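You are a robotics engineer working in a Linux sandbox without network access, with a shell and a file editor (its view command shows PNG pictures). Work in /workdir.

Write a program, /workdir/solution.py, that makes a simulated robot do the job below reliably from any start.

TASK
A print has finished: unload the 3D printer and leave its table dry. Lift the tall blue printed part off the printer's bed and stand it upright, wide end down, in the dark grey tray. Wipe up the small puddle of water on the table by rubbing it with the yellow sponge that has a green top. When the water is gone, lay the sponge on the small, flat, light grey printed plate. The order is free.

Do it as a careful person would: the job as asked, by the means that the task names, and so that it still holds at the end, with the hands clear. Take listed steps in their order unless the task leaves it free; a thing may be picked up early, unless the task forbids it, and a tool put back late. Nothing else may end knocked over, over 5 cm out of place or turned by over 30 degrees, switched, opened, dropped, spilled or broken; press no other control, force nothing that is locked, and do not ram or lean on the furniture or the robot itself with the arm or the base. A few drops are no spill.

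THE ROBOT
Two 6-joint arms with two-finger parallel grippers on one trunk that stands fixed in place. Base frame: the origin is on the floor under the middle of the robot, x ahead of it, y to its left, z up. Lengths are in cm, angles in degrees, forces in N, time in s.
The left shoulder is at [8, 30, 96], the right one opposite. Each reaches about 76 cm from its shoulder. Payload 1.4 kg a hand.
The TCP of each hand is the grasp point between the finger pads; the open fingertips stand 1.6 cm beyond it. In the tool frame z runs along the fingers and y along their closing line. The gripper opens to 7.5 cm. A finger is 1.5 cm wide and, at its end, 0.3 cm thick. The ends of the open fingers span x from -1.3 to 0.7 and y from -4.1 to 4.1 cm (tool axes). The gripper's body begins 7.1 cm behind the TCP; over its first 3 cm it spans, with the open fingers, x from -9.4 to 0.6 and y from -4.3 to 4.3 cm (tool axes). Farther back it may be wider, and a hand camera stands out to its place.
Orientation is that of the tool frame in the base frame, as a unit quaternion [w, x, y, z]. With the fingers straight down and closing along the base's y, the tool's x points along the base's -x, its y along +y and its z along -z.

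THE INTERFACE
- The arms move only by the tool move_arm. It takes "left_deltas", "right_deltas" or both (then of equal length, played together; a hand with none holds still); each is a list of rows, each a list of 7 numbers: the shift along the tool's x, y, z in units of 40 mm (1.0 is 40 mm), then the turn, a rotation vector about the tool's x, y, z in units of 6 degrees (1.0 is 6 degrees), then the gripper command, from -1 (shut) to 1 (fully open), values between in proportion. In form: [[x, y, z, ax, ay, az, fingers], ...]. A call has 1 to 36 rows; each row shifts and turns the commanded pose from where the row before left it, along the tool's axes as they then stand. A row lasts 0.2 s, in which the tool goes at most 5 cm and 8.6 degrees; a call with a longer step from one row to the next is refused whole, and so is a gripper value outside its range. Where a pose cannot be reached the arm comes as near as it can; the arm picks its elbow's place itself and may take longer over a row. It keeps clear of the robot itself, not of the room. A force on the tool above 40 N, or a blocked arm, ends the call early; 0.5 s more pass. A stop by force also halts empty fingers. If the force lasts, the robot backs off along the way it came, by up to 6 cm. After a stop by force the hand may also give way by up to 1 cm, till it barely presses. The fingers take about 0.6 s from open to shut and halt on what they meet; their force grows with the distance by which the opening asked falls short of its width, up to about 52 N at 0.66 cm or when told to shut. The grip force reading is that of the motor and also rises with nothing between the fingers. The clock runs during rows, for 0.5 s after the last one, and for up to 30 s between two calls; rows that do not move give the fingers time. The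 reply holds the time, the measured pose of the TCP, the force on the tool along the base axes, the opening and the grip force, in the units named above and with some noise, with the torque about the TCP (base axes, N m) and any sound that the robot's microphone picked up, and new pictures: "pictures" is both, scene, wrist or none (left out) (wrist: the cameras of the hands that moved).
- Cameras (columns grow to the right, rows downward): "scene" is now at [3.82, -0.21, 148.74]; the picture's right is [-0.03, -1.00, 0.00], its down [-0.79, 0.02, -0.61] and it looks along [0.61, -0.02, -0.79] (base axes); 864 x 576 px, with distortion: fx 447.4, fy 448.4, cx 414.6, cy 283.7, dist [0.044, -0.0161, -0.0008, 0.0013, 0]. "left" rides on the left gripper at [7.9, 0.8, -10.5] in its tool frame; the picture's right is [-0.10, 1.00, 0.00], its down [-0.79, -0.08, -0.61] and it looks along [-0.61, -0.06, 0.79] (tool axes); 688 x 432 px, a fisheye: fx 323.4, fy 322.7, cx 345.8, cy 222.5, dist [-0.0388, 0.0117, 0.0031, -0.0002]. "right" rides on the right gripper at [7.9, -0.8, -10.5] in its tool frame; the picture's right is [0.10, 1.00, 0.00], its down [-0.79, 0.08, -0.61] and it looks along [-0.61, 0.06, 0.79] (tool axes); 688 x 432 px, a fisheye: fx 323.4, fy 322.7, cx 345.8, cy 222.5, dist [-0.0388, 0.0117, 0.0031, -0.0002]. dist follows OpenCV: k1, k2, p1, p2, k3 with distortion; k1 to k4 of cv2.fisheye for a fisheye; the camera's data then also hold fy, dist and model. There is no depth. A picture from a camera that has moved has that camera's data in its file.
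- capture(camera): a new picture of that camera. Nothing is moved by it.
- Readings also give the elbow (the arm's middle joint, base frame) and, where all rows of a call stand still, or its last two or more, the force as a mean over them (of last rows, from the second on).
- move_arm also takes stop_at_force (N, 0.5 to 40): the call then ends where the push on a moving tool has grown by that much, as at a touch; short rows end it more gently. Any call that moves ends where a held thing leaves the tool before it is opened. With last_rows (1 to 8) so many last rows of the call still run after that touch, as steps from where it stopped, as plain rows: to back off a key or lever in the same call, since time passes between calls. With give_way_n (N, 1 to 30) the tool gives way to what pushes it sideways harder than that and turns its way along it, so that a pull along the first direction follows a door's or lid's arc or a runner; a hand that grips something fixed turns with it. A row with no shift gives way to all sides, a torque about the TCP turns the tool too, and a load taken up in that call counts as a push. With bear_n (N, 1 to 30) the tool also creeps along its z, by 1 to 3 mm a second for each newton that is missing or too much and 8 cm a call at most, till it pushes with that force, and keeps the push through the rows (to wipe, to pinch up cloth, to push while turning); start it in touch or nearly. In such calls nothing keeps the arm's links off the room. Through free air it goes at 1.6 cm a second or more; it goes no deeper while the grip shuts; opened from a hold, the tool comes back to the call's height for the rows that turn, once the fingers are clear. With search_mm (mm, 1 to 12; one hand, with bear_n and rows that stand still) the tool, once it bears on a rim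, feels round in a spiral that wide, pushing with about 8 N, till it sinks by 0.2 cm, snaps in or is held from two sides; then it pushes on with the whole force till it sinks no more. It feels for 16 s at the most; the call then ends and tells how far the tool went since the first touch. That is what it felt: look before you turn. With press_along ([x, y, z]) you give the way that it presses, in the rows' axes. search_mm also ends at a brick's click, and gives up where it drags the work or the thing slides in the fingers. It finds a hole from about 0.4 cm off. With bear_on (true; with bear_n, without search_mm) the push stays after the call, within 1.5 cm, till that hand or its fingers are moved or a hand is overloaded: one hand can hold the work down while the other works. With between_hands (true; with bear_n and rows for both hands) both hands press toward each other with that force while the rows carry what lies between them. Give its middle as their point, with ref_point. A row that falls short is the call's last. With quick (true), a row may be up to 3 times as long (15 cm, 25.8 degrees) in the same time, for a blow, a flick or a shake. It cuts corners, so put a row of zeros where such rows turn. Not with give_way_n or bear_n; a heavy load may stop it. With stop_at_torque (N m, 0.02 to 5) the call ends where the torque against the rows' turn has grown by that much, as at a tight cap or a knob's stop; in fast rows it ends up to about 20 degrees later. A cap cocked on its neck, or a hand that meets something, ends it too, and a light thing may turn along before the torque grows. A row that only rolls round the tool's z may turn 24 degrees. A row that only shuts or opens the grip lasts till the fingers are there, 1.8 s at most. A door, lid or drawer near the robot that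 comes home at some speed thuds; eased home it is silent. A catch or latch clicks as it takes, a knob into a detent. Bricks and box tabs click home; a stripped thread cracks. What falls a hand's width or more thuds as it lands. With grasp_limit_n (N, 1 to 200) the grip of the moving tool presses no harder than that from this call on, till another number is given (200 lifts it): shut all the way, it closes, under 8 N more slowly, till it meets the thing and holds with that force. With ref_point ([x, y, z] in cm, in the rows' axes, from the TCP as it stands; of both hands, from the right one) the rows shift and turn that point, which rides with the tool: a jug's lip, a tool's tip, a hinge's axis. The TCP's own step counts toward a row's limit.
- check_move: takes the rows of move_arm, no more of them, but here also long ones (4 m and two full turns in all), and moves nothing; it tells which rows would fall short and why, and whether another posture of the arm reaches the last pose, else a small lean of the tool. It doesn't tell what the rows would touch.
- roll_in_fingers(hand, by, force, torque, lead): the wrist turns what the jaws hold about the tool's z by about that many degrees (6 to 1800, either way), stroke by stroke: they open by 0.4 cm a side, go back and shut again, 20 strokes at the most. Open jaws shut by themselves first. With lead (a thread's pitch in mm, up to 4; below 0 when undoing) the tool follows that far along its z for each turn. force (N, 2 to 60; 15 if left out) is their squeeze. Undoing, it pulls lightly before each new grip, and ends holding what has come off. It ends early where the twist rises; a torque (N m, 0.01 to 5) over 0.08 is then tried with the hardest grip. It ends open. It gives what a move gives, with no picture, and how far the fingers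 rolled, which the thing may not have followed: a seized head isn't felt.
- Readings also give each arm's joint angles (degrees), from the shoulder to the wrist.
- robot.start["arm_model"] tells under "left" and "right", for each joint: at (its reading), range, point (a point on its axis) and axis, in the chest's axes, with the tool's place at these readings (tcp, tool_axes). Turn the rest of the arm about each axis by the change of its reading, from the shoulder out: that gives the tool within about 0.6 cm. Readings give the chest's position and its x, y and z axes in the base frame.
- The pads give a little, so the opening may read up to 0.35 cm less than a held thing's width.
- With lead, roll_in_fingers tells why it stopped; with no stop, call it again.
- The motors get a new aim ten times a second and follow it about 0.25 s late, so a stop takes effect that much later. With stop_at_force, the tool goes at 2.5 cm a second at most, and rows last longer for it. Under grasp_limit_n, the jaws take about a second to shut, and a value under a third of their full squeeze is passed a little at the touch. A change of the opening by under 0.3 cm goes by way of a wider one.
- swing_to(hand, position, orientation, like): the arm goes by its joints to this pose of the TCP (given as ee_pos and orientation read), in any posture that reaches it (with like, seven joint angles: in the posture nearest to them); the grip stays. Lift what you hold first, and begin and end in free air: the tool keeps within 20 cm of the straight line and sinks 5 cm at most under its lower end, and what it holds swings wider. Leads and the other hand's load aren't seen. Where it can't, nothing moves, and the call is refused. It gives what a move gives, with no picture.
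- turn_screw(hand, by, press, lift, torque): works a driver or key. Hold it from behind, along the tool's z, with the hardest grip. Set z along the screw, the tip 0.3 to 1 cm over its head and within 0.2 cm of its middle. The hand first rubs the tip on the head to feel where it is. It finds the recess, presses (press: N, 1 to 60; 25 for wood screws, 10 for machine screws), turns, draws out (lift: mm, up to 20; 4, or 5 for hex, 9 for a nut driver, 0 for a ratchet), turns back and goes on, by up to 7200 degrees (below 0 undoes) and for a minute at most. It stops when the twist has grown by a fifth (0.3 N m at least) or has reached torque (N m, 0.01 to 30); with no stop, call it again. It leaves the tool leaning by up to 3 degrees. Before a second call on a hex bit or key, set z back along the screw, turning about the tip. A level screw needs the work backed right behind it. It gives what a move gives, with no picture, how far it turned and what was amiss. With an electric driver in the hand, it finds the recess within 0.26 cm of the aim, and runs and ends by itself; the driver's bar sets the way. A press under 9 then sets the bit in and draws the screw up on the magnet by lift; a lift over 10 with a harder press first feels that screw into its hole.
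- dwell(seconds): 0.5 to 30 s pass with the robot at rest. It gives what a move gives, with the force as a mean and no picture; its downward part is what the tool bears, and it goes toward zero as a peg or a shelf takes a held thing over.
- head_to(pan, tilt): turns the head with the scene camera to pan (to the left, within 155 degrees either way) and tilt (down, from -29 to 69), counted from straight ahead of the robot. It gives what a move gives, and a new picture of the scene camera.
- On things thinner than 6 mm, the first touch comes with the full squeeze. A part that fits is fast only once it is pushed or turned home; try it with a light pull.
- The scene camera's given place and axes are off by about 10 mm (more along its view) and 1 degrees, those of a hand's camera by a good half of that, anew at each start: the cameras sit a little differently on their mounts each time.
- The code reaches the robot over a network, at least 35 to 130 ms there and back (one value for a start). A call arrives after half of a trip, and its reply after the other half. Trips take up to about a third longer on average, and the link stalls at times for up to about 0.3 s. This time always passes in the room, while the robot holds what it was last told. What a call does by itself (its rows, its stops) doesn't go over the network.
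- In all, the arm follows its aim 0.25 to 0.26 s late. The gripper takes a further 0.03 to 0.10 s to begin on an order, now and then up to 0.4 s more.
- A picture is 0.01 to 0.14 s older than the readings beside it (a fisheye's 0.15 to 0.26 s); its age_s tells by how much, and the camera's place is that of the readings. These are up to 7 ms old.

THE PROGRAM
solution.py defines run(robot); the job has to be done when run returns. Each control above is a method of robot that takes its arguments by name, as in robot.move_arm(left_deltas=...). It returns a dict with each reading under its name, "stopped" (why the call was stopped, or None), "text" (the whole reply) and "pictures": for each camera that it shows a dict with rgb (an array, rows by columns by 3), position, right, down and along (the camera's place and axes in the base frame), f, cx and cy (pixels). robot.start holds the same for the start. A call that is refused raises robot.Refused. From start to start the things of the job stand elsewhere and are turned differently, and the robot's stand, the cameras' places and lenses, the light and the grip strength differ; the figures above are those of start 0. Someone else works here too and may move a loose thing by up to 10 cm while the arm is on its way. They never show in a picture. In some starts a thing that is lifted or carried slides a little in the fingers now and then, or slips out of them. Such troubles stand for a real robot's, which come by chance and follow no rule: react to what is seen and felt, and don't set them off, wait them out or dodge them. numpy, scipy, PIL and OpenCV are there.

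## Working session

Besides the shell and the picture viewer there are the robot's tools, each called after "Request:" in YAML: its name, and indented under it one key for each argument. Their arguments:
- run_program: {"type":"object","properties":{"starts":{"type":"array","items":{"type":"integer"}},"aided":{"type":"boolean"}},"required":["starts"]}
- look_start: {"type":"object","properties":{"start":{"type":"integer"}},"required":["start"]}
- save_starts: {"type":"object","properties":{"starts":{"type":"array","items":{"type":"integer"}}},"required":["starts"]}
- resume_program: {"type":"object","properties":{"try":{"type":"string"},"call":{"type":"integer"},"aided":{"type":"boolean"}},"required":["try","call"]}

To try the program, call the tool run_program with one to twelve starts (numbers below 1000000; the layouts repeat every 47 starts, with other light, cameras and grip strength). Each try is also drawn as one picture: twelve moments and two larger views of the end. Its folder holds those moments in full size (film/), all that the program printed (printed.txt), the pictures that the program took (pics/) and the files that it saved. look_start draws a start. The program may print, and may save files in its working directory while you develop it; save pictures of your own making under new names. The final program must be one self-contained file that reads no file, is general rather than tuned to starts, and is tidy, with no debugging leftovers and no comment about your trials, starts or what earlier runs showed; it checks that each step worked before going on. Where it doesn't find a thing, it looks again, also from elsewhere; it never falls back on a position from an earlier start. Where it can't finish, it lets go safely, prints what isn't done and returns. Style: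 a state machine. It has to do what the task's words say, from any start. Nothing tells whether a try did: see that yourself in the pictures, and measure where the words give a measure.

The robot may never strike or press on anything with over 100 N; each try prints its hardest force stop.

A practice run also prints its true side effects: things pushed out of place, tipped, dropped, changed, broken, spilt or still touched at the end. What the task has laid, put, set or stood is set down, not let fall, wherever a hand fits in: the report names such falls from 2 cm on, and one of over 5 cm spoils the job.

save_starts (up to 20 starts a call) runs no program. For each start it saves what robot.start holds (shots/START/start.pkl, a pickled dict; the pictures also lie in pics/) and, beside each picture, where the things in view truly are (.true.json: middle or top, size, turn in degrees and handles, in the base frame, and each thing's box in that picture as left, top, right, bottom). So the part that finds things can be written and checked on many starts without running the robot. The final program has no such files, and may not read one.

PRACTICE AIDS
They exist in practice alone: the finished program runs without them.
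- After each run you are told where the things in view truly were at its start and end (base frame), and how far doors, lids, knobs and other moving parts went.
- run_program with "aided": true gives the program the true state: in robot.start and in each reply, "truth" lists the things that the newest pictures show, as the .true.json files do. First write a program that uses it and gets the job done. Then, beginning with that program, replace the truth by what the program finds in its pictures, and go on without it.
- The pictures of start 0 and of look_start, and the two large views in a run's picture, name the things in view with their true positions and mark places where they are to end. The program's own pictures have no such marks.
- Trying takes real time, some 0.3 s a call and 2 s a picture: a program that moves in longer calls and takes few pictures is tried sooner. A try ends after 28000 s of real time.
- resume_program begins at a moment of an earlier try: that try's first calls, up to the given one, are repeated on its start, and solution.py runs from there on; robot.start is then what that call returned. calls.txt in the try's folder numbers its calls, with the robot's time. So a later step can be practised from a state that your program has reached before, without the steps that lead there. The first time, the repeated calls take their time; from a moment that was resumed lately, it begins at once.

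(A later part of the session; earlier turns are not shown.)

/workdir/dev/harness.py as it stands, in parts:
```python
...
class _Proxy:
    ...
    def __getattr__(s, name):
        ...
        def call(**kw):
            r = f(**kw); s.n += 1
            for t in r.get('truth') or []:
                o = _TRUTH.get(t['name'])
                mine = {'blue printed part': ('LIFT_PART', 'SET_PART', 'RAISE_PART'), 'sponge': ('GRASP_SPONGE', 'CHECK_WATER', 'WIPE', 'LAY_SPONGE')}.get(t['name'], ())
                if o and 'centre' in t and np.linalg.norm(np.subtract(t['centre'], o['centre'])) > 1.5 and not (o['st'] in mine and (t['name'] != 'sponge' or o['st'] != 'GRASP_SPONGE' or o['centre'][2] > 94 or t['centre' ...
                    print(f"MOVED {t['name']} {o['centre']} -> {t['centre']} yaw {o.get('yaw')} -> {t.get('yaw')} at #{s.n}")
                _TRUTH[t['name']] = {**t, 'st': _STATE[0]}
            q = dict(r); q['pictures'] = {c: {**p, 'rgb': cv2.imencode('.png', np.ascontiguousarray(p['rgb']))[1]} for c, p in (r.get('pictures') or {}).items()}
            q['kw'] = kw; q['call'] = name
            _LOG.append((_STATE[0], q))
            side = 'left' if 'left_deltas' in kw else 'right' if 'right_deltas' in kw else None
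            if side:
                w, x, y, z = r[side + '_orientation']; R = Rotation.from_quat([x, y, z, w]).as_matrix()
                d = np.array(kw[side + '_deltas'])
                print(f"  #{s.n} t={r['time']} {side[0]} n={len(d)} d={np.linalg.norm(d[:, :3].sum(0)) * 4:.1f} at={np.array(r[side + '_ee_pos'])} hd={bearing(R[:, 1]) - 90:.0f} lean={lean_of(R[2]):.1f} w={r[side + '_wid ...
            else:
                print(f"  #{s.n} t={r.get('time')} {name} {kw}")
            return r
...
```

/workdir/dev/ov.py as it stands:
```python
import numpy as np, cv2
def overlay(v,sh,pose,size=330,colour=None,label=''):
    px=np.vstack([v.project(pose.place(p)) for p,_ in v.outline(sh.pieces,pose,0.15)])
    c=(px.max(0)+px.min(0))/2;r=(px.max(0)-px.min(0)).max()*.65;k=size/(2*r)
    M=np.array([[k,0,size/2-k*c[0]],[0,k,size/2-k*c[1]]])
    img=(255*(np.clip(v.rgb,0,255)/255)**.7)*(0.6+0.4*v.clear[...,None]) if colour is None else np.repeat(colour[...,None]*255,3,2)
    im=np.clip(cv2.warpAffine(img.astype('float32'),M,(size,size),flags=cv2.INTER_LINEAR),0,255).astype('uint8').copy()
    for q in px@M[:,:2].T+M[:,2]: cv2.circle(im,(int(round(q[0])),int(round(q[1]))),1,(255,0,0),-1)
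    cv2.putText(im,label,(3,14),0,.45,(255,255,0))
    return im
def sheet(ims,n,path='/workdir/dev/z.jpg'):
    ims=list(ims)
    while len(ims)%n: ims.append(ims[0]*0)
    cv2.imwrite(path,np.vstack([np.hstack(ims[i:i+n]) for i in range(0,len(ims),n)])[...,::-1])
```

Request:
run_program:
  starts: [4,15,16,17,19,20,21,22,23,24,25,26]
  aided: true

```text
start 4: the program ran to its end; ended at 238 s after 142 calls; force stops 0; side effects: none; picture: runs/010_start4/film.png
truly, at the start (base frame, cm): blue printed part middle [81.0, 23.9, 105.8], turned -90.0 degrees; finished parts tray middle [63.4, 1.9, 91.4], turned -63.0 degrees; sponge middle [39.9, -32.0, 91.6]; grey printed plate middle [45.4, -10.1, 90.7], turned -113.0 degrees; hex key middle [65.0, 34.0, 90.2], turned -78.0 degrees; pliers middle [47.2, 59.9, 90.8], turned -90.0 degrees
truly, at the end (base frame, cm): blue printed part middle [62.9, 4.3, 97.3], turned -140.0 degrees; finished parts tray middle [63.4, 1.9, 91.4], turned -63.0 degrees; sponge middle [45.0, -10.1, 93.0]; grey printed plate middle [45.5, -10.0, 90.7], turned -113.0 degrees; pliers middle [47.2, 59.9, 90.8], turned -90.0 degrees
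truly, parts that move: print bed slides from 0 (shut) to 170 (open) mm: 170 at the start, 170 to 170 on the way, 170 at the end; head cable chain slides from 0 (shut) to 55 (open) mm: 0 at the start, 0 to 0 on the way, 0 at the end; print key slides from 0 (shut) to 3 (open) mm: -0 at the start, -0 to -0 on the way, -0 at the end; heat key slides from 0 (shut) to 3 (open) mm: -0 at the start, -0 to -0 on the way, -0 at the end; printer gantry slides from 0 (shut) to 168 (open) mm: 0 at the start, 0 to 0.1 on the way, 0.1 at the end; bed key slides from 0 (shut) to 3 (open) mm: -0 at the start, -0 to -0 on the way, -0 at the end; printer power switch turns from -14 (shut) to 14 (open) degrees: 14 at the start, 14 to 14 on the way, 14 at the end; stop key slides from 0 (shut) to 3 (open) mm: -0 at the start, -0 to -0 on the way, -0 at the end
blue p [-2.4  0.6  5.9] 0; sponge [ 0.3 -0.4  2.3] ; PREPARE SURVEY GRASP_PART 
GRASP_PART failed: the hand camera does not see the blue part
 RECOVER SURVEY GRASP_PART 
GRASP_PART failed: the hand camera does not see the blue part
 RECOVER SURVEY GRASP_PART 
GRASP_PART failed: the hand camera does not see the blue part
 RECOVER SURVEY GRASP_PART LIFT_PART SET_PART SURVEY sponge-ok 
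The job is done.

start 15: the program ran to its end; ended at 178 s after 114 calls; force stops 0; side effects: none; picture: runs/010_start15/film.png
truly, at the start (base frame, cm): blue printed part middle [76.0, 23.9, 105.8], turned -90.0 degrees; finished parts tray middle [60.1, 10.6, 91.4], turned -72.0 degrees; sponge middle [41.0, -27.4, 91.6]; grey printed plate middle [37.6, -8.1, 90.7], turned 79.0 degrees; hex key middle [60.0, 34.0, 90.2], turned -78.0 degrees; pliers middle [42.2, 59.9, 90.8], turned -90.0 degrees; printed test cube middle [63.5, 51.0, 91.0], turned 21.0 degrees; scrap tub middle [63.0, -37.0, 93.5], turned -90.0 degrees; bed cleaner spray trigger middle [60.5, -66.7, 108.0], turned to -0.0 degrees (shut 0.0, open 20.0); bed cleaner spray middle [62.0, -64.0, 101.2], turned 60.0 degrees; printed gear middle [60.0, 60.0, 90.8], turned -90.0 degrees
truly, at the end (base frame, cm): blue printed part middle [60.0, 10.8, 97.3], turned -96.0 degrees; finished parts tray middle [60.1, 10.6, 91.4], turned -73.0 degrees; sponge middle [38.5, -6.6, 94.6]; grey printed plate middle [37.6, -8.1, 90.7], turned 80.0 degrees; pliers middle [42.2, 59.9, 90.8], turned -90.0 degrees; printed gear middle [60.0, 60.0, 90.8], turned -90.0 degrees; bed cleaner spray trigger middle [60.5, -66.7, 108.0], turned to -0.0 degrees (shut 0.0, open 20.0); bed cleaner spray middle [62.0, -64.0, 101.2], turned 60.0 degrees; printed test cube middle [63.5, 51.0, 91.0], turned 21.0 degrees; failed print middle [59.1, 77.2, 91.3], turned -16.0 degrees
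truly, parts that move: bed cleaner spray trigger turns from 0 (shut) to 20 (open) degrees: -0 at the start, -0 to -0 on the way, -0 at the end; print bed slides from 0 (shut) to 170 (open) mm: 170 at the start, 170 to 170 on the way, 170 at the end; head cable chain slides from 0 (shut) to 55 (open) mm: 0 at the start, 0 to 0 on the way, 0 at the end; print key slides from 0 (shut) to 3 (open) mm: -0 at the start, -0 to -0 on the way, -0 at the end; heat key slides from 0 (shut) to 3 (open) mm: -0 at the start, -0 to -0 on the way, -0 at the end; bed key slides from 0 (shut) to 3 (open) mm: -0 at the start, -0 to -0 on the way, -0 at the end; printer power switch turns from -14 (shut) to 14 (open) degrees: 14 at the start, 14 to 14 on the way, 14 at the end; printer gantry slides from 0 (shut) to 168 (open) mm: 0 at the start, 0 to 0.1 on the way, 0.1 at the end
blue p [-0.2 -0.   5.9] 0; sponge [ 1.6 -0.6  3.9] ; PREPARE SURVEY GRASP_PART LIFT_PART 
LIFT_PART failed: the blue part is not in the hand
 RECOVER SURVEY GRASP_PART LIFT_PART SET_PART SURVEY GRASP_SPONGE 
MOVED sponge [41.5, -27.0, 92.5] -> [41.8, -25.7, 93.3] yaw None -> None at #70
 
MOVED sponge [41.8, -25.7, 93.3] -> [42.3, -27.7, 93.3] yaw None -> None at #73
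 CHECK_WATER WIPE CHECK_WATER LAY_SPONGE SURVEY 
The job is done.

start 16: the program ran to its end; ended at 232 s after 131 calls; force stops 0; side effects: none; picture: runs/010_start16/film.png
truly, at the start (base frame, cm): blue printed part middle [81.0, 28.9, 105.8], turned -90.0 degrees; finished parts tray middle [66.2, 6.0, 91.4], turned -90.0 degrees; sponge middle [55.4, -29.7, 91.6]; grey printed plate middle [40.3, 3.5, 90.7], turned 149.0 degrees; hex key middle [65.0, 39.0, 90.2], turned -78.0 degrees; scrap tub middle [68.0, -32.0, 93.5], turned -90.0 degrees; pliers middle [47.2, 64.9, 90.8], turned -90.0 degrees
truly, at the end (base frame, cm): blue printed part middle [66.4, 6.1, 97.3], turned -111.0 degrees; finished parts tray middle [66.2, 6.0, 91.4], turned -90.0 degrees; sponge middle [41.9, 3.3, 94.6]; grey printed plate middle [40.3, 3.5, 90.7], turned 149.0 degrees; pliers middle [47.2, 64.9, 90.8], turned -90.0 degrees
truly, parts that move: bed cleaner spray trigger turns from 0 (shut) to 20 (open) degrees: -0 at the start, -0 to -0 on the way, -0 at the end; print bed slides from 0 (shut) to 170 (open) mm: 170 at the start, 170 to 170 on the way, 170 at the end; head cable chain slides from 0 (shut) to 55 (open) mm: 0 at the start, 0 to 0 on the way, 0 at the end; print key slides from 0 (shut) to 3 (open) mm: -0 at the start, -0 to -0 on the way, -0 at the end; heat key slides from 0 (shut) to 3 (open) mm: -0 at the start, -0 to -0 on the way, -0 at the end; bed key slides from 0 (shut) to 3 (open) mm: -0 at the start, -0 to -0 on the way, -0 at the end; printer power switch turns from -14 (shut) to 14 (open) degrees: 14 at the start, 14 to 14 on the way, 14 at the end; stop key slides from 0 (shut) to 3 (open) mm: -0 at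 the start, -0 to -0 on the way, -0 at the end
blue p [-0.1  0.2  5.9] 0; sponge [-1.5 -0.7  3.9] ; part-ok GRASP_SPONGE 
MOVED sponge [55.4, -29.7, 91.6] -> [56.1, -29.3, 93.5] yaw None -> None at #56
 
MOVED sponge [56.4, -28.2, 93.3] -> [56.8, -30.1, 93.3] yaw None -> None at #60
 CHECK_WATER WIPE CHECK_WATER LAY_SPONGE SURVEY GRASP_SPONGE 
GRASP_SPONGE failed: the hand camera does not see the sponge
 RECOVER SURVEY GRASP_SPONGE 
GRASP_SPONGE failed: the hand camera does not see the sponge
 RECOVER SURVEY GRASP_SPONGE 
GRASP_SPONGE failed: the hand camera does not see the sponge
 RECOVER SURVEY GRASP_SPONGE 
GRASP_SPONGE failed: the hand camera does not see the sponge
 RECOVER SURVEY GRASP_SPONGE 
GRASP_SPONGE failed: the hand camera does not see the sponge
 RECOVER SURVEY 
Not done: the sponge does not lie on the plate.

start 17: the program ran to its end; ended at 158 s after 100 calls; force stops 0; side effects: none; picture: runs/010_start17/film.png
truly, at the start (base frame, cm): blue printed part middle [81.0, 28.9, 105.8], turned -90.0 degrees; finished parts tray middle [64.4, 4.8, 91.4], turned 99.0 degrees; sponge middle [46.2, -35.6, 91.6]; grey printed plate middle [39.2, 5.0, 90.7], turned 8.0 degrees; hex key middle [65.0, 39.0, 90.2], turned -78.0 degrees; scrap tub middle [68.0, -32.0, 93.5], turned -90.0 degrees; pliers middle [47.2, 64.9, 90.8], turned -90.0 degrees
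truly, at the end (base frame, cm): blue printed part middle [64.2, 5.0, 97.3], turned -102.0 degrees; finished parts tray middle [64.4, 4.8, 91.4], turned 99.0 degrees; sponge middle [39.3, 4.8, 93.0]; grey printed plate middle [39.3, 4.8, 90.7], turned 8.0 degrees; pliers middle [47.2, 64.9, 90.8], turned -90.0 degrees
truly, parts that move: bed cleaner spray trigger turns from 0 (shut) to 20 (open) degrees: -0 at the start, -0 to -0 on the way, -0 at the end; print bed slides from 0 (shut) to 170 (open) mm: 170 at the start, 170 to 170 on the way, 170 at the end; head cable chain slides from 0 (shut) to 55 (open) mm: 0 at the start, 0 to 0 on the way, 0 at the end; print key slides from 0 (shut) to 3 (open) mm: -0 at the start, -0 to -0 on the way, -0 at the end; heat key slides from 0 (shut) to 3 (open) mm: -0 at the start, -0 to -0 on the way, -0 at the end; bed key slides from 0 (shut) to 3 (open) mm: -0 at the start, -0 to -0 on the way, -0 at the end; printer gantry slides from 0 (shut) to 168 (open) mm: 0 at the start, 0 to 0.1 on the way, 0.1 at the end; printer power switch turns from -14 (shut) to 14 (open) degrees: 14 at the start, 14 to 14 on the way, 14 at the end
blue p [0.2 0.2 5.9] 0; sponge [0.  0.  2.3] ; part-ok sponge-ok 
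The job is done.

start 19: the program ran to its end; ended at 174 s after 106 calls; force stops 0; side effects: none; picture: runs/010_start19/film.png
truly, at the start (base frame, cm): blue printed part middle [81.0, 28.9, 105.8], turned -90.0 degrees; finished parts tray middle [61.4, 9.7, 91.4], turned 106.0 degrees; sponge middle [54.5, -27.0, 91.6]; grey printed plate middle [43.5, 4.2, 90.7], turned -78.0 degrees; hex key middle [65.0, 39.0, 90.2], turned -78.0 degrees; scrap tub middle [68.0, -32.0, 93.5], turned -90.0 degrees; pliers middle [47.2, 64.9, 90.8], turned -90.0 degrees
truly, at the end (base frame, cm): blue printed part middle [60.9, 9.7, 97.3], turned -107.0 degrees; finished parts tray middle [61.4, 9.7, 91.4], turned 106.0 degrees; sponge middle [43.5, 4.4, 93.0]; grey printed plate middle [43.5, 4.2, 90.7], turned -78.0 degrees; pliers middle [47.2, 64.9, 90.8], turned -90.0 degrees; bed cleaner spray trigger middle [65.5, -61.7, 108.0], turned to -0.0 degrees (shut 0.0, open 20.0)
truly, parts that move: bed cleaner spray trigger turns from 0 (shut) to 20 (open) degrees: -0 at the start, -0 to -0 on the way, -0 at the end; print bed slides from 0 (shut) to 170 (open) mm: 170 at the start, 170 to 170 on the way, 170 at the end; head cable chain slides from 0 (shut) to 55 (open) mm: 0 at the start, 0 to 0 on the way, 0 at the end; print key slides from 0 (shut) to 3 (open) mm: -0 at the start, -0 to -0 on the way, -0 at the end; heat key slides from 0 (shut) to 3 (open) mm: -0 at the start, -0 to -0 on the way, -0 at the end; bed key slides from 0 (shut) to 3 (open) mm: -0 at the start, -0 to -0 on the way, -0 at the end; printer gantry slides from 0 (shut) to 168 (open) mm: 0 at the start, 0 to 0.1 on the way, 0.1 at the end; bed cable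 chain slides from 0 (shut) to 85 (open) mm: 85 at the start, 85 to 85 on the way, 85 at the end
blue p [0.1 0.5 5.9] 0; sponge [-0.2  0.   2.3] ; part-ok sponge-ok 
Not done: the blue part does not stand in the tray.

start 20: the program ran to its end; ended at 219 s after 127 calls; force stops 0; side effects: none; picture: runs/010_start20/film.png
truly, at the start (base frame, cm): blue printed part middle [81.0, 28.9, 105.8], turned -90.0 degrees; finished parts tray middle [62.0, 14.1, 91.4], turned 166.0 degrees; sponge middle [56.2, -34.3, 91.6]; grey printed plate middle [42.5, -0.9, 90.7], turned 24.0 degrees; hex key middle [65.0, 39.0, 90.2], turned -78.0 degrees; scrap tub middle [68.0, -32.0, 93.5], turned -90.0 degrees; pliers middle [47.2, 64.9, 90.8], turned -90.0 degrees
truly, at the end (base frame, cm): blue printed part middle [59.0, 15.2, 97.3], turned -111.0 degrees; finished parts tray middle [62.0, 14.1, 91.4], turned 166.0 degrees; sponge middle [57.9, -21.9, 93.2]; grey printed plate middle [42.5, -0.9, 90.7], turned 24.0 degrees; pliers middle [47.2, 64.9, 90.8], turned -90.0 degrees; bed cleaner spray trigger middle [65.5, -61.7, 108.0], turned to -0.0 degrees (shut 0.0, open 20.0)
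truly, parts that move: bed cleaner spray trigger turns from 0 (shut) to 20 (open) degrees: -0 at the start, -0 to -0 on the way, -0 at the end; print bed slides from 0 (shut) to 170 (open) mm: 170 at the start, 170 to 170 on the way, 170 at the end; head cable chain slides from 0 (shut) to 55 (open) mm: 0 at the start, 0 to 0 on the way, 0 at the end; print key slides from 0 (shut) to 3 (open) mm: -0 at the start, -0 to -0 on the way, -0 at the end; heat key slides from 0 (shut) to 3 (open) mm: -0 at the start, -0 to -0 on the way, -0 at the end; printer gantry slides from 0 (shut) to 168 (open) mm: 0 at the start, 0 to 0.1 on the way, 0.1 at the end; bed key slides from 0 (shut) to 3 (open) mm: -0 at the start, -0 to -0 on the way, -0 at the end; printer power switch turns from -14 (shut) to 14 (open) degrees: 14 at the start, 14 to 14 on the way, 14 at the end
blue p [ 3.2 -0.3  5.9] 0; sponge [  5.5 -25.4   2.5] ; part-ok GRASP_SPONGE 
MOVED sponge [56.2, -34.3, 91.6] -> [58.7, -32.8, 93.3] yaw None -> None at #54
 
MOVED sponge [58.7, -33.0, 93.3] -> [59.0, -34.7, 93.3] yaw None -> None at #56
 CHECK_WATER WIPE CHECK_WATER PUT_DOWN 
MOVED sponge [57.2, -23.0, 99.0] -> [57.6, -23.0, 96.7] yaw None -> None at #83
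 SURVEY GRASP_SPONGE 
GRASP_SPONGE failed: the hand camera does not see the sponge
 RECOVER SURVEY GRASP_SPONGE 
GRASP_SPONGE failed: the hand camera does not see the sponge
 RECOVER SURVEY GRASP_SPONGE 
GRASP_SPONGE failed: the hand camera does not see the sponge
 RECOVER SURVEY GRASP_SPONGE 
GRASP_SPONGE failed: the hand camera does not see the sponge
 RECOVER SURVEY GRASP_SPONGE 
GRASP_SPONGE failed: the hand camera does not see the sponge
 RECOVER SURVEY 
Not done: the sponge does not lie on the plate.

start 21: the program ran to its end; ended at 154 s after 95 calls; force stops 0; side effects: none; picture: runs/010_start21/film.png
truly, at the start (base frame, cm): blue printed part middle [76.0, 33.9, 105.8], turned -90.0 degrees; finished parts tray middle [58.3, 18.0, 91.4], turned -117.0 degrees; sponge middle [40.2, -20.3, 91.6]; grey printed plate middle [35.2, 14.3, 90.7], turned -44.0 degrees; hex key middle [60.0, 44.0, 90.2], turned -78.0 degrees; bed cleaner spray trigger middle [60.5, -56.7, 108.0], turned to -0.0 degrees (shut 0.0, open 20.0); bed cleaner spray middle [62.0, -54.0, 101.2], turned 60.0 degrees; pliers middle [42.2, 69.9, 90.8], turned -90.0 degrees; heat key middle [70.4, 9.3, 103.0], slid to -0.0 (shut 0.0, open 0.3); scrap tub middle [63.0, -27.0, 93.5], turned -90.0 degrees; print key middle [70.4, 9.3, 106.1], slid to -0.0 (shut 0.0, open 0.3)
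truly, at the end (base frame, cm): blue printed part middle [58.9, 18.3, 97.3], turned -120.0 degrees; finished parts tray middle [58.3, 18.0, 91.4], turned -117.0 degrees; sponge middle [34.7, 14.2, 93.0]; grey printed plate middle [35.2, 14.3, 90.7], turned -44.0 degrees; pliers middle [42.2, 69.9, 90.8], turned -90.0 degrees; bed cleaner spray trigger middle [60.5, -56.7, 108.0], turned to -0.0 degrees (shut 0.0, open 20.0); bed cleaner spray middle [62.0, -54.0, 101.2], turned 60.0 degrees; hex key middle [60.0, 44.0, 90.2], turned -78.0 degrees; printed gear middle [60.0, 70.0, 90.8], turned -90.0 degrees; printed test cube middle [63.5, 61.0, 91.0], turned 21.0 degrees
truly, parts that move: bed cleaner spray trigger turns from 0 (shut) to 20 (open) degrees: -0 at the start, -0 to -0 on the way, -0 at the end; heat key slides from 0 (shut) to 3 (open) mm: -0 at the start, -0 to -0 on the way, -0 at the end; print key slides from 0 (shut) to 3 (open) mm: -0 at the start, -0 to -0 on the way, -0 at the end; bed key slides from 0 (shut) to 3 (open) mm: -0 at the start, -0 to -0 on the way, -0 at the end; printer power switch turns from -14 (shut) to 14 (open) degrees: 14 at the start, 14 to 14 on the way, 14 at the end; print bed slides from 0 (shut) to 170 (open) mm: 170 at the start, 170 to 170 on the way, 170 at the end; head cable chain slides from 0 (shut) to 55 (open) mm: 0 at the start, 0 to 0 on the way, 0 at the end; stop key slides from 0 (shut) to 3 (open) mm: -0 at the start, -0 to -0 on the way, -0 at the end
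blue p [-0.5  0.4  5.9] 0; sponge [-0.3 -0.4  2.3] ; part-ok sponge-ok 
The job is done.

start 22: the program ran to its end; ended at 152 s after 97 calls; force stops 0; side effects: none; picture: runs/010_start22/film.png
truly, at the start (base frame, cm): blue printed part middle [76.0, 18.9, 105.8], turned -90.0 degrees; finished parts tray middle [56.4, 6.4, 91.4], turned 129.0 degrees; sponge middle [42.8, -51.1, 91.6]; grey printed plate middle [35.7, -14.7, 90.7], turned -144.0 degrees; pliers middle [42.2, 54.9, 90.8], turned -90.0 degrees; hex key middle [60.0, 29.0, 90.2], turned -78.0 degrees; printed test cube middle [63.5, 46.0, 91.0], turned 21.0 degrees; scrap tub middle [63.0, -42.0, 93.5], turned -90.0 degrees; printed gear middle [60.0, 55.0, 90.8], turned -90.0 degrees
truly, at the end (base frame, cm): blue printed part middle [55.2, 7.9, 97.3], turned -115.0 degrees; finished parts tray middle [56.4, 6.4, 91.4], turned 129.0 degrees; sponge middle [36.6, -13.8, 93.0]; grey printed plate middle [35.9, -14.6, 90.7], turned -144.0 degrees; pliers middle [42.2, 54.9, 90.8], turned -90.0 degrees; printed gear middle [60.0, 55.0, 90.8], turned -90.0 degrees; bed cleaner spray trigger middle [60.5, -71.7, 108.0], turned to -0.0 degrees (shut 0.0, open 20.0); failed print middle [59.1, 72.2, 91.3], turned -16.0 degrees; bed cleaner spray middle [62.0, -69.0, 101.2], turned 60.0 degrees; scrap tub middle [63.0, -42.0, 93.5], turned -90.0 degrees
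truly, parts that move: bed cleaner spray trigger turns from 0 (shut) to 20 (open) degrees: -0 at the start, -0 to -0 on the way, -0 at the end; head cable chain slides from 0 (shut) to 55 (open) mm: 0 at the start, 0 to 0 on the way, 0 at the end; print bed slides from 0 (shut) to 170 (open) mm: 170 at the start, 170 to 170 on the way, 170 at the end; printer gantry slides from 0 (shut) to 168 (open) mm: 0 at the start, 0 to 0.1 on the way, 0.1 at the end; print key slides from 0 (shut) to 3 (open) mm: -0 at the start, -0 to -0 on the way, -0 at the end; heat key slides from 0 (shut) to 3 (open) mm: -0 at the start, -0 to -0 on the way, -0 at the end; bed key slides from 0 (shut) to 3 (open) mm: -0 at the start, -0 to -0 on the way, -0 at the end; bed cable chain slides from 0 (shut) to 85 (open) mm: 85 at the start, 85 to 85 on the way, 85 at the end
blue p [ 1.9 -0.   5.9] 0; sponge [-1.  -0.2  2.3] ; PREPARE 
MOVED printed gear [60.0, 55.0, 90.8] -> [64.8, 59.5, 90.8] yaw -90.0 -> -53.0 at #2
 
MOVED printed gear [64.8, 59.5, 90.8] -> [60.0, 55.0, 90.8] yaw -53.0 -> -90.0 at #3
 
MOVED printed gear [60.0, 55.0, 90.8] -> [64.8, 59.5, 90.8] yaw -90.0 -> -53.0 at #3
 
MOVED printed gear [64.8, 59.5, 90.8] -> [60.0, 55.0, 90.8] yaw -53.0 -> -90.0 at #4
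 
MOVED printed gear [60.0, 55.0, 90.8] -> [64.8, 59.5, 90.8] yaw -90.0 -> -53.0 at #4
 
MOVED printed gear [64.8, 59.5, 90.8] -> [60.0, 55.0, 90.8] yaw -53.0 -> -90.0 at #5
 
MOVED printed gear [60.0, 55.0, 90.8] -> [64.8, 59.5, 90.8] yaw -90.0 -> -53.0 at #5
 
MOVED printed gear [64.8, 59.5, 90.8] -> [60.0, 55.0, 90.8] yaw -53.0 -> -90.0 at #6
 
MOVED printed gear [60.0, 55.0, 90.8] -> [64.8, 59.5, 90.8] yaw -90.0 -> -53.0 at #6
 
MOVED printed gear [64.8, 59.5, 90.8] -> [60.0, 55.0, 90.8] yaw -53.0 -> -90.0 at #7
 
MOVED printed gear [60.0, 55.0, 90.8] -> [64.8, 59.5, 90.8] yaw -90.0 -> -53.0 at #7
 SURVEY 
MOVED printed gear [64.8, 59.5, 90.8] -> [60.0, 55.0, 90.8] yaw -53.0 -> -90.0 at #8
 GRASP_PART 
MOVED printed gear [60.0, 55.0, 90.8] -> [64.8, 59.5, 90.8] yaw -90.0 -> -53.0 at #11
 LIFT_PART 
LIFT_PART failed: the left arm stopped: stopped in row 8 (left hand): the arm was blocked; the commanded pose is now the measured one
 RECOVER SET_PART 
MOVED printed gear [64.8, 59.5, 90.8] -> [60.0, 55.0, 90.8] yaw -53.0 -> -90.0 at #45
 
MOVED printed gear [60.0, 55.0, 90.8] -> [64.8, 59.5, 90.8] yaw -90.0 -> -53.0 at #45
 SURVEY 
MOVED printed gear [64.8, 59.5, 90.8] -> [60.0, 55.0, 90.8] yaw -53.0 -> -90.0 at #46
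 sponge-ok 
The job is done.

start 23: the program ran to its end; ended at 157 s after 97 calls; force stops 0; side effects: none; picture: runs/010_start23/film.png
truly, at the start (base frame, cm): blue printed part middle [76.0, 18.9, 105.8], turned -90.0 degrees; finished parts tray middle [59.2, -5.7, 91.4], turned 81.0 degrees; sponge middle [41.0, -48.4, 91.6]; grey printed plate middle [43.1, -3.8, 90.7], turned 166.0 degrees; pliers middle [42.2, 54.9, 90.8], turned -90.0 degrees; hex key middle [60.0, 29.0, 90.2], turned -78.0 degrees; printed test cube middle [63.5, 46.0, 91.0], turned 21.0 degrees; printed gear middle [60.0, 55.0, 90.8], turned -90.0 degrees; scrap tub middle [63.0, -42.0, 93.5], turned -90.0 degrees; bed cleaner spray middle [62.0, -69.0, 101.2], turned 60.0 degrees; bed cleaner spray trigger middle [60.5, -71.7, 108.0], turned to -0.0 degrees (shut 0.0, open 20.0)
truly, at the end (base frame, cm): blue printed part middle [59.9, -5.5, 97.3], turned -123.0 degrees; finished parts tray middle [59.2, -5.7, 91.4], turned 81.0 degrees; sponge middle [43.2, -3.9, 93.0]; grey printed plate middle [43.1, -3.8, 90.7], turned 166.0 degrees; pliers middle [42.2, 54.9, 90.8], turned -90.0 degrees; printed gear middle [60.0, 55.0, 90.8], turned -90.0 degrees; bed cleaner spray trigger middle [60.5, -71.7, 108.0], turned to -0.0 degrees (shut 0.0, open 20.0); failed print middle [59.1, 72.2, 91.3], turned -16.0 degrees; bed cleaner spray middle [62.0, -69.0, 101.2], turned 60.0 degrees
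truly, parts that move: bed cleaner spray trigger turns from 0 (shut) to 20 (open) degrees: -0 at the start, -0 to -0 on the way, -0 at the end; print bed slides from 0 (shut) to 170 (open) mm: 170 at the start, 170 to 170 on the way, 170 at the end; head cable chain slides from 0 (shut) to 55 (open) mm: 0 at the start, 0 to 0 on the way, 0 at the end; print key slides from 0 (shut) to 3 (open) mm: -0 at the start, -0 to -0 on the way, -0 at the end; heat key slides from 0 (shut) to 3 (open) mm: -0 at the start, -0 to -0 on the way, -0 at the end; bed key slides from 0 (shut) to 3 (open) mm: -0 at the start, -0 to -0 on the way, -0 at the end; printer gantry slides from 0 (shut) to 168 (open) mm: 0 at the start, 0 to 0.1 on the way, 0.1 at the end; printer power switch turns from -14 (shut) to 14 (open) degrees: 14 at the start, 14 to 14 on the way, 14 at the end
blue p [ 0.3 -0.7  5.9] 0; sponge [-0.1  0.1  2.3] ; PREPARE 
MOVED printed gear [60.0, 55.0, 90.8] -> [64.8, 59.5, 90.8] yaw -90.0 -> -53.0 at #2
 
MOVED printed gear [64.8, 59.5, 90.8] -> [60.0, 55.0, 90.8] yaw -53.0 -> -90.0 at #3
 
MOVED printed gear [60.0, 55.0, 90.8] -> [64.8, 59.5, 90.8] yaw -90.0 -> -53.0 at #3
 
MOVED printed gear [64.8, 59.5, 90.8] -> [60.0, 55.0, 90.8] yaw -53.0 -> -90.0 at #4
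 
MOVED printed gear [60.0, 55.0, 90.8] -> [64.8, 59.5, 90.8] yaw -90.0 -> -53.0 at #4
 
MOVED printed gear [64.8, 59.5, 90.8] -> [60.0, 55.0, 90.8] yaw -53.0 -> -90.0 at #5
 
MOVED printed gear [60.0, 55.0, 90.8] -> [64.8, 59.5, 90.8] yaw -90.0 -> -53.0 at #5
 
MOVED printed gear [64.8, 59.5, 90.8] -> [60.0, 55.0, 90.8] yaw -53.0 -> -90.0 at #6
 
MOVED printed gear [60.0, 55.0, 90.8] -> [64.8, 59.5, 90.8] yaw -90.0 -> -53.0 at #6
 
MOVED printed gear [64.8, 59.5, 90.8] -> [60.0, 55.0, 90.8] yaw -53.0 -> -90.0 at #7
 
MOVED printed gear [60.0, 55.0, 90.8] -> [64.8, 59.5, 90.8] yaw -90.0 -> -53.0 at #7
 SURVEY 
MOVED printed gear [64.8, 59.5, 90.8] -> [60.0, 55.0, 90.8] yaw -53.0 -> -90.0 at #8
 GRASP_PART 
MOVED printed gear [60.0, 55.0, 90.8] -> [64.8, 59.5, 90.8] yaw -90.0 -> -53.0 at #11
 LIFT_PART SET_PART 
MOVED printed gear [64.8, 59.5, 90.8] -> [60.0, 55.0, 90.8] yaw -53.0 -> -90.0 at #45
 
MOVED printed gear [60.0, 55.0, 90.8] -> [64.8, 59.5, 90.8] yaw -90.0 -> -53.0 at #45
 SURVEY 
MOVED printed gear [64.8, 59.5, 90.8] -> [60.0, 55.0, 90.8] yaw -53.0 -> -90.0 at #46
 sponge-ok 
The job is done.

start 24: the program ran to its end; ended at 168 s after 104 calls; force stops 0; side effects: none; picture: runs/010_start24/film.png
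truly, at the start (base frame, cm): blue printed part middle [81.0, 23.9, 105.8], turned -90.0 degrees; finished parts tray middle [63.5, -4.2, 91.4], turned -1.0 degrees; sponge middle [51.4, -30.9, 91.6]; grey printed plate middle [44.4, 0.2, 90.7], turned -12.0 degrees; hex key middle [65.0, 34.0, 90.2], turned -78.0 degrees; pliers middle [47.2, 59.9, 90.8], turned -90.0 degrees; scrap tub middle [68.0, -37.0, 93.5], turned -90.0 degrees; printed test cube middle [68.5, 51.0, 91.0], turned 21.0 degrees
truly, at the end (base frame, cm): blue printed part middle [59.3, -3.1, 97.3], turned -148.0 degrees; finished parts tray middle [63.5, -4.2, 91.4], turned -1.0 degrees; sponge middle [43.7, 0.7, 93.0]; grey printed plate middle [44.4, 0.2, 90.7], turned -12.0 degrees; pliers middle [47.2, 59.9, 90.8], turned -90.0 degrees; printed gear middle [65.0, 60.0, 90.8], turned -90.0 degrees
truly, parts that move: print bed slides from 0 (shut) to 170 (open) mm: 170 at the start, 170 to 170 on the way, 170 at the end; head cable chain slides from 0 (shut) to 55 (open) mm: 0 at the start, 0 to 0 on the way, 0 at the end; print key slides from 0 (shut) to 3 (open) mm: -0 at the start, -0 to -0 on the way, -0 at the end; heat key slides from 0 (shut) to 3 (open) mm: -0 at the start, -0 to -0 on the way, -0 at the end; bed key slides from 0 (shut) to 3 (open) mm: -0 at the start, -0 to -0 on the way, -0 at the end; printer power switch turns from -14 (shut) to 14 (open) degrees: 14 at the start, 14 to 14 on the way, 14 at the end; printer gantry slides from 0 (shut) to 168 (open) mm: 0 at the start, 0 to 0.1 on the way, 0.1 at the end; bed cable chain slides from 0 (shut) to 85 (open) mm: 85 at the start, 85 to 85 on the way, 85 at the end
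blue p [-4.2  1.   5.9] 0; sponge [-0.8  0.3  2.3] ; part-ok sponge-ok 
Not done: the blue part does not stand in the tray.

start 25: the program ran to its end; ended at 182 s after 112 calls; force stops 0; side effects: none; picture: runs/010_start25/film.png
truly, at the start (base frame, cm): blue printed part middle [76.0, 33.9, 105.8], turned -90.0 degrees; finished parts tray middle [57.0, 11.9, 91.4], turned -87.0 degrees; sponge middle [40.0, -31.8, 91.6]; grey printed plate middle [36.7, 5.4, 90.7], turned -178.0 degrees; hex key middle [60.0, 44.0, 90.2], turned -78.0 degrees; bed cleaner spray trigger middle [60.5, -56.7, 108.0], turned to -0.0 degrees (shut 0.0, open 20.0); bed cleaner spray middle [62.0, -54.0, 101.2], turned 60.0 degrees; pliers middle [42.2, 69.9, 90.8], turned -90.0 degrees; scrap tub middle [63.0, -27.0, 93.5], turned -90.0 degrees; heat key middle [70.4, 9.3, 103.0], slid to -0.0 (shut 0.0, open 0.3); print key middle [70.4, 9.3, 106.1], slid to -0.0 (shut 0.0, open 0.3); bed key middle [70.4, 9.3, 99.9], slid to -0.0 (shut 0.0, open 0.3)
truly, at the end (base frame, cm): blue printed part middle [57.0, 12.0, 97.3], turned -129.0 degrees; finished parts tray middle [57.0, 11.9, 91.4], turned -87.0 degrees; sponge middle [36.8, 5.6, 93.0]; grey printed plate middle [36.7, 5.4, 90.7], turned -178.0 degrees; pliers middle [42.2, 69.9, 90.8], turned -90.0 degrees; bed cleaner spray trigger middle [60.5, -56.7, 108.0], turned to -0.0 degrees (shut 0.0, open 20.0); bed cleaner spray middle [62.0, -54.0, 101.2], turned 60.0 degrees; hex key middle [60.0, 44.0, 90.2], turned -78.0 degrees; printed gear middle [60.0, 70.0, 90.8], turned -90.0 degrees; printed test cube middle [63.5, 61.0, 91.0], turned 21.0 degrees
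truly, parts that move: bed cleaner spray trigger turns from 0 (shut) to 20 (open) degrees: -0 at the start, -0 to -0 on the way, -0 at the end; heat key slides from 0 (shut) to 3 (open) mm: -0 at the start, -0 to -0 on the way, -0 at the end; print key slides from 0 (shut) to 3 (open) mm: -0 at the start, -0 to -0 on the way, -0 at the end; bed key slides from 0 (shut) to 3 (open) mm: -0 at the start, -0 to -0 on the way, -0 at the end; printer power switch turns from -14 (shut) to 14 (open) degrees: 14 at the start, 14 to 14 on the way, 14 at the end; print bed slides from 0 (shut) to 170 (open) mm: 170 at the start, 170 to 170 on the way, 170 at the end; head cable chain slides from 0 (shut) to 55 (open) mm: 0 at the start, 0 to 0 on the way, 0 at the end; printer gantry slides from 0 (shut) to 168 (open) mm: 0 at the start, 0 to 0.2 on the way, 0.2 at the end
blue p [-0.1  0.   5.9] 0; sponge [-0.1 -0.2  2.3] ; PREPARE SURVEY GRASP_PART LIFT_PART 
LIFT_PART failed: the left arm stopped: stopped in row 1 (left hand): the held thing left the tool; the commanded pose is now the measured one
 RECOVER SURVEY GRASP_PART LIFT_PART SET_PART SURVEY sponge-ok 
The job is done.

start 26: the program ran to its end; ended at 165 s after 102 calls; force stops 0; side effects: none; picture: runs/010_start26/film.png
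truly, at the start (base frame, cm): blue printed part middle [81.0, 23.9, 105.8], turned -90.0 degrees; finished parts tray middle [67.1, 2.6, 91.4], turned 89.0 degrees; sponge middle [46.6, -32.9, 91.6]; grey printed plate middle [52.0, -6.6, 90.7], turned 113.0 degrees; hex key middle [65.0, 34.0, 90.2], turned -78.0 degrees; pliers middle [47.2, 59.9, 90.8], turned -90.0 degrees; scrap tub middle [68.0, -37.0, 93.5], turned -90.0 degrees; printed test cube middle [68.5, 51.0, 91.0], turned 21.0 degrees
truly, at the end (base frame, cm): blue printed part middle [67.3, 2.5, 97.3], turned -97.0 degrees; finished parts tray middle [67.1, 2.6, 91.4], turned 89.0 degrees; sponge middle [52.3, -6.1, 93.0]; grey printed plate middle [52.0, -6.6, 90.7], turned 113.0 degrees; pliers middle [47.2, 59.9, 90.8], turned -90.0 degrees
truly, parts that move: print bed slides from 0 (shut) to 170 (open) mm: 170 at the start, 170 to 170 on the way, 170 at the end; head cable chain slides from 0 (shut) to 55 (open) mm: 0 at the start, 0 to 0 on the way, 0 at the end; print key slides from 0 (shut) to 3 (open) mm: -0 at the start, -0 to -0 on the way, -0 at the end; heat key slides from 0 (shut) to 3 (open) mm: -0 at the start, -0 to -0 on the way, -0 at the end; bed key slides from 0 (shut) to 3 (open) mm: -0 at the start, -0 to -0 on the way, -0 at the end; printer gantry slides from 0 (shut) to 168 (open) mm: 0 at the start, 0 to 0.1 on the way, 0.1 at the end; printer power switch turns from -14 (shut) to 14 (open) degrees: 14 at the start, 14 to 14 on the way, 14 at the end; stop key slides from 0 (shut) to 3 (open) mm: -0 at the start, -0 to -0 on the way, -0 at the end
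blue p [-0.1 -0.2  5.9] 0; sponge [ 0.3 -0.5  2.3] ; part-ok sponge-ok 
The job is done.
```

```bash
cd /workdir/dev; sed -i "s/if o and 'centre' in t and np.linalg.norm/if o and t['name'] in _NAMES.values() and 'centre' in t and np.linalg.norm/" harness.py; awk '/== GRASP_SPONGE/{c++} c==1' ../runs/010_start16/trace.txt | head -28 | cut -c1-200; echo; awk '/== GRASP_SPONGE/{c++} c==1' ../runs/010_start20/trace.txt | head -22 | cut -c1-200;  python3 lg.py 0.45 010_start16:GRASP_SPONGE 010_start20:GRASP_SPONGE; python3 - <<'E'
import cv2
im=cv2.imread('/workdir/dev/z.jpg');print(im.shape)
E
```

```text
== GRASP_SPONGE
  #51 t=76.4 r n=12 d=34.6 at=[ 48.82 -32.2  102.43] hd=9 lean=33.9 w=7.51 F=[-5.6, -0.5, -1.8]  
  #52 t=77.2 r n=1 d=0.0 at=[ 48.83 -32.17 102.4 ] hd=9 lean=33.9 w=7.51 F=[-4.6, -0.3, -2.1] PIC 
    fit sponge hand: mid [ 54.93 -30.48  92.41] yaw 9 tilt [-2.3  2. ] agr 0.94/1.00 truth [55.4, -29.7, 91.6]  
  #53 t=79.4 r n=7 d=5.3 at=[ 51.95 -31.08  98.58] hd=10 lean=35.1 w=7.51 F=[-0.1, -0.9, 1.3]  
  #54 t=80.2 r n=1 d=0.7 at=[ 51.6  -30.96  97.76] hd=8 lean=33.9 w=7.51 F=[2.7, 0.0, 2.7]  
  #55 t=80.9 r n=1 d=0.0 at=[ 51.6  -30.96  97.75] hd=8 lean=33.9 w=7.51 F=[0.8, -0.7, 1.6] PIC 
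    fit sponge hand: mid [ 55.07 -30.13  92.12] yaw 8 tilt [-3.1  0.9] agr 0.91/1.00 truth [55.4, -29.7, 91.6]  
MOVED sponge [55.4, -29.7, 91.6] -> [56.1, -29.3, 93.5] yaw None -> None at #56
  #56 t=83.4 r n=8 d=6.1 at=[ 54.69 -30.    93.07] hd=8 lean=33.7 w=7.51 F=[-2.4, 0.1, 0.9]  
  #57 t=84.2 r n=1 d=0.5 at=[ 55.   -30.21  92.2 ] hd=8 lean=33.5 w=7.51 F=[-4.6, 0.2, -0.2]  
  #58 t=84.9 r n=1 d=0.5 at=[ 55.01 -30.27  92.26] hd=8 lean=33.5 w=7.51 F=[-3.6, 0.1, -0.9]  
  #59 t=85.7 r n=1 d=0.5 at=[ 55.08 -30.3   92.31] hd=8 lean=33.7 w=7.51 F=[-0.4, 0.1, -1.7]  
MOVED sponge [56.4, -28.2, 93.3] -> [56.8, -30.1, 93.3] yaw None -> None at #60
  #60 t=91.2 r n=8 d=0.0 at=[ 55.23 -30.29  92.54] hd=9 lean=34.0 w=2.62 F=[-0.1, -0.4, 0.3]  
  #61 t=92.6 r n=4 d=6.0 at=[ 52.12 -30.62  97.52] hd=9 lean=34.1 w=2.62 F=[6.2, 0.4, 1.4]  
  #62 t=93.3 r n=1 d=0.0 at=[ 52.12 -30.62  97.51] hd=9 lean=34.1 w=2.62 F=[3.7, 0.7, -0.2] PIC 
    fit sponge hand: NONE of 1 truth [53.7, -30.3, 98.3]  
    held at [1.01 0.   1.48] lean 33.7
== CHECK_WATER
  #63 t=94.6 r n=3 d=4.5 at=[ 51.81 -30.65 101.86] hd=9 lean=34.0 w=2.62 F=[-2.6, 0.9, -3.1]  
  #64 t=96.6 r n=7 d=21.8 at=[ 32.46 -40.44 103.38] hd=-15 lean=34.4 w=2.62 F=[4.1, -0.3, 3.1]  
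  #65 t=97.3 r n=1 d=0.0 at=[ 32.46 -40.44 103.38] hd=-15 lean=34.4 w=2.62 F=[3.3, 0.4, 2.6] PIC 
    fit sponge hand: NONE of 1 truth [34.3, -40.5, 104.2]  
  #66 t=98.4 head_to {'pan': 0, 'tilt': 47}
    fit blue part head: mid [66.29  6.   96.9 ] yaw 0 tilt [ 0. -0.] agr 0.87/1.00 truth [66.4, 6.1, 97.3] -111.0 0
    fit tray head: mid [66.1   5.83 91.4 ] yaw 90 tilt [-0. -0.] agr 0.88/0.78 truth [66.2, 6.0, 91.4] -90.0 0
    fit plate head: mid [39.81  3.36 90.7 ] yaw 149 tilt [-0.  0.] agr 0.95/1.00 truth [40.3, 3.5, 90.7] 149.0 0

== GRASP_SPONGE
  #49 t=73.6 r n=12 d=34.1 at=[ 49.44 -34.61 101.92] hd=-0 lean=35.6 w=7.49 F=[-4.9, 0.1, -2.7]  
  #50 t=74.4 r n=1 d=0.0 at=[ 49.44 -34.59 101.92] hd=-0 lean=35.6 w=7.49 F=[-5.0, 1.3, -1.4] PIC 
    fit sponge hand: mid [ 55.02 -34.92  91.  ] yaw -179 tilt [-3.7  6.8] agr 0.91/1.00 truth [56.2, -34.3, 91.6]  
  #51 t=76.8 r n=8 d=5.8 at=[ 51.84 -35.02  97.25] hd=1 lean=37.0 w=7.49 F=[-1.8, 0.9, 1.3]  
  #52 t=77.8 r n=2 d=1.0 at=[ 51.32 -35.17  96.1 ] hd=1 lean=35.9 w=7.49 F=[2.0, -0.2, 1.2]  
  #53 t=78.6 r n=1 d=0.0 at=[ 51.32 -35.17  96.09] hd=1 lean=35.9 w=7.49 F=[1.9, 0.1, 1.7] PIC 
    fit sponge hand: mid [ 55.7  -34.71  90.61] yaw -179 tilt [-3.6  5.7] agr 0.85/1.00 truth [56.2, -34.3, 91.6]  
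MOVED sponge [56.2, -34.3, 91.6] -> [58.7, -32.8, 93.3] yaw None -> None at #54
  #54 t=81.3 r n=9 d=6.5 at=[ 55.28 -34.66  91.36] hd=2 lean=36.3 w=7.49 F=[-8.5, 1.0, -0.2]  
  #55 t=82.1 r n=1 d=0.3 at=[ 55.63 -34.8   91.11] hd=1 lean=35.7 w=7.49 F=[-4.2, 1.3, 0.0]  
MOVED sponge [58.7, -33.0, 93.3] -> [59.0, -34.7, 93.3] yaw None -> None at #56
  #56 t=87.8 r n=8 d=0.0 at=[ 55.66 -34.95  91.11] hd=1 lean=35.6 w=2.52 F=[-1.0, -0.2, 1.5]  
  #57 t=89.2 r n=4 d=6.0 at=[ 52.56 -34.97  95.42] hd=1 lean=35.7 w=2.52 F=[8.6, -1.1, 0.4]  
  #58 t=90.0 r n=1 d=0.0 at=[ 52.55 -34.99  95.4 ] hd=1 lean=35.7 w=2.52 F=[4.8, 0.1, 0.5] PIC 
    fit sponge hand: NONE of 1 truth [56.0, -34.6, 97.6]  
    held at [ 1.29 -0.    1.65] lean 35.7
== CHECK_WATER
  #59 t=91.4 r n=4 d=6.6 at=[ 52.32 -34.99 101.61] hd=1 lean=35.2 w=2.52 F=[-2.7, 0.4, -2.9]  
  #60 t=93.4 r n=7 d=20.9 at=[ 32.28 -40.26 103.8 ] hd=-15 lean=36.7 w=2.52 F=[3.7, 0.5, 3.4]  
  #61 t=94.1 r n=1 d=0.0 at=[ 32.27 -40.26 103.79] hd=-15 lean=36.7 w=2.52 F=[2.3, 0.0, 1.2] PIC 
    fit sponge hand: NONE of 1 truth [35.8, -40.8, 106.0]  
(1008, 1552, 3)
```

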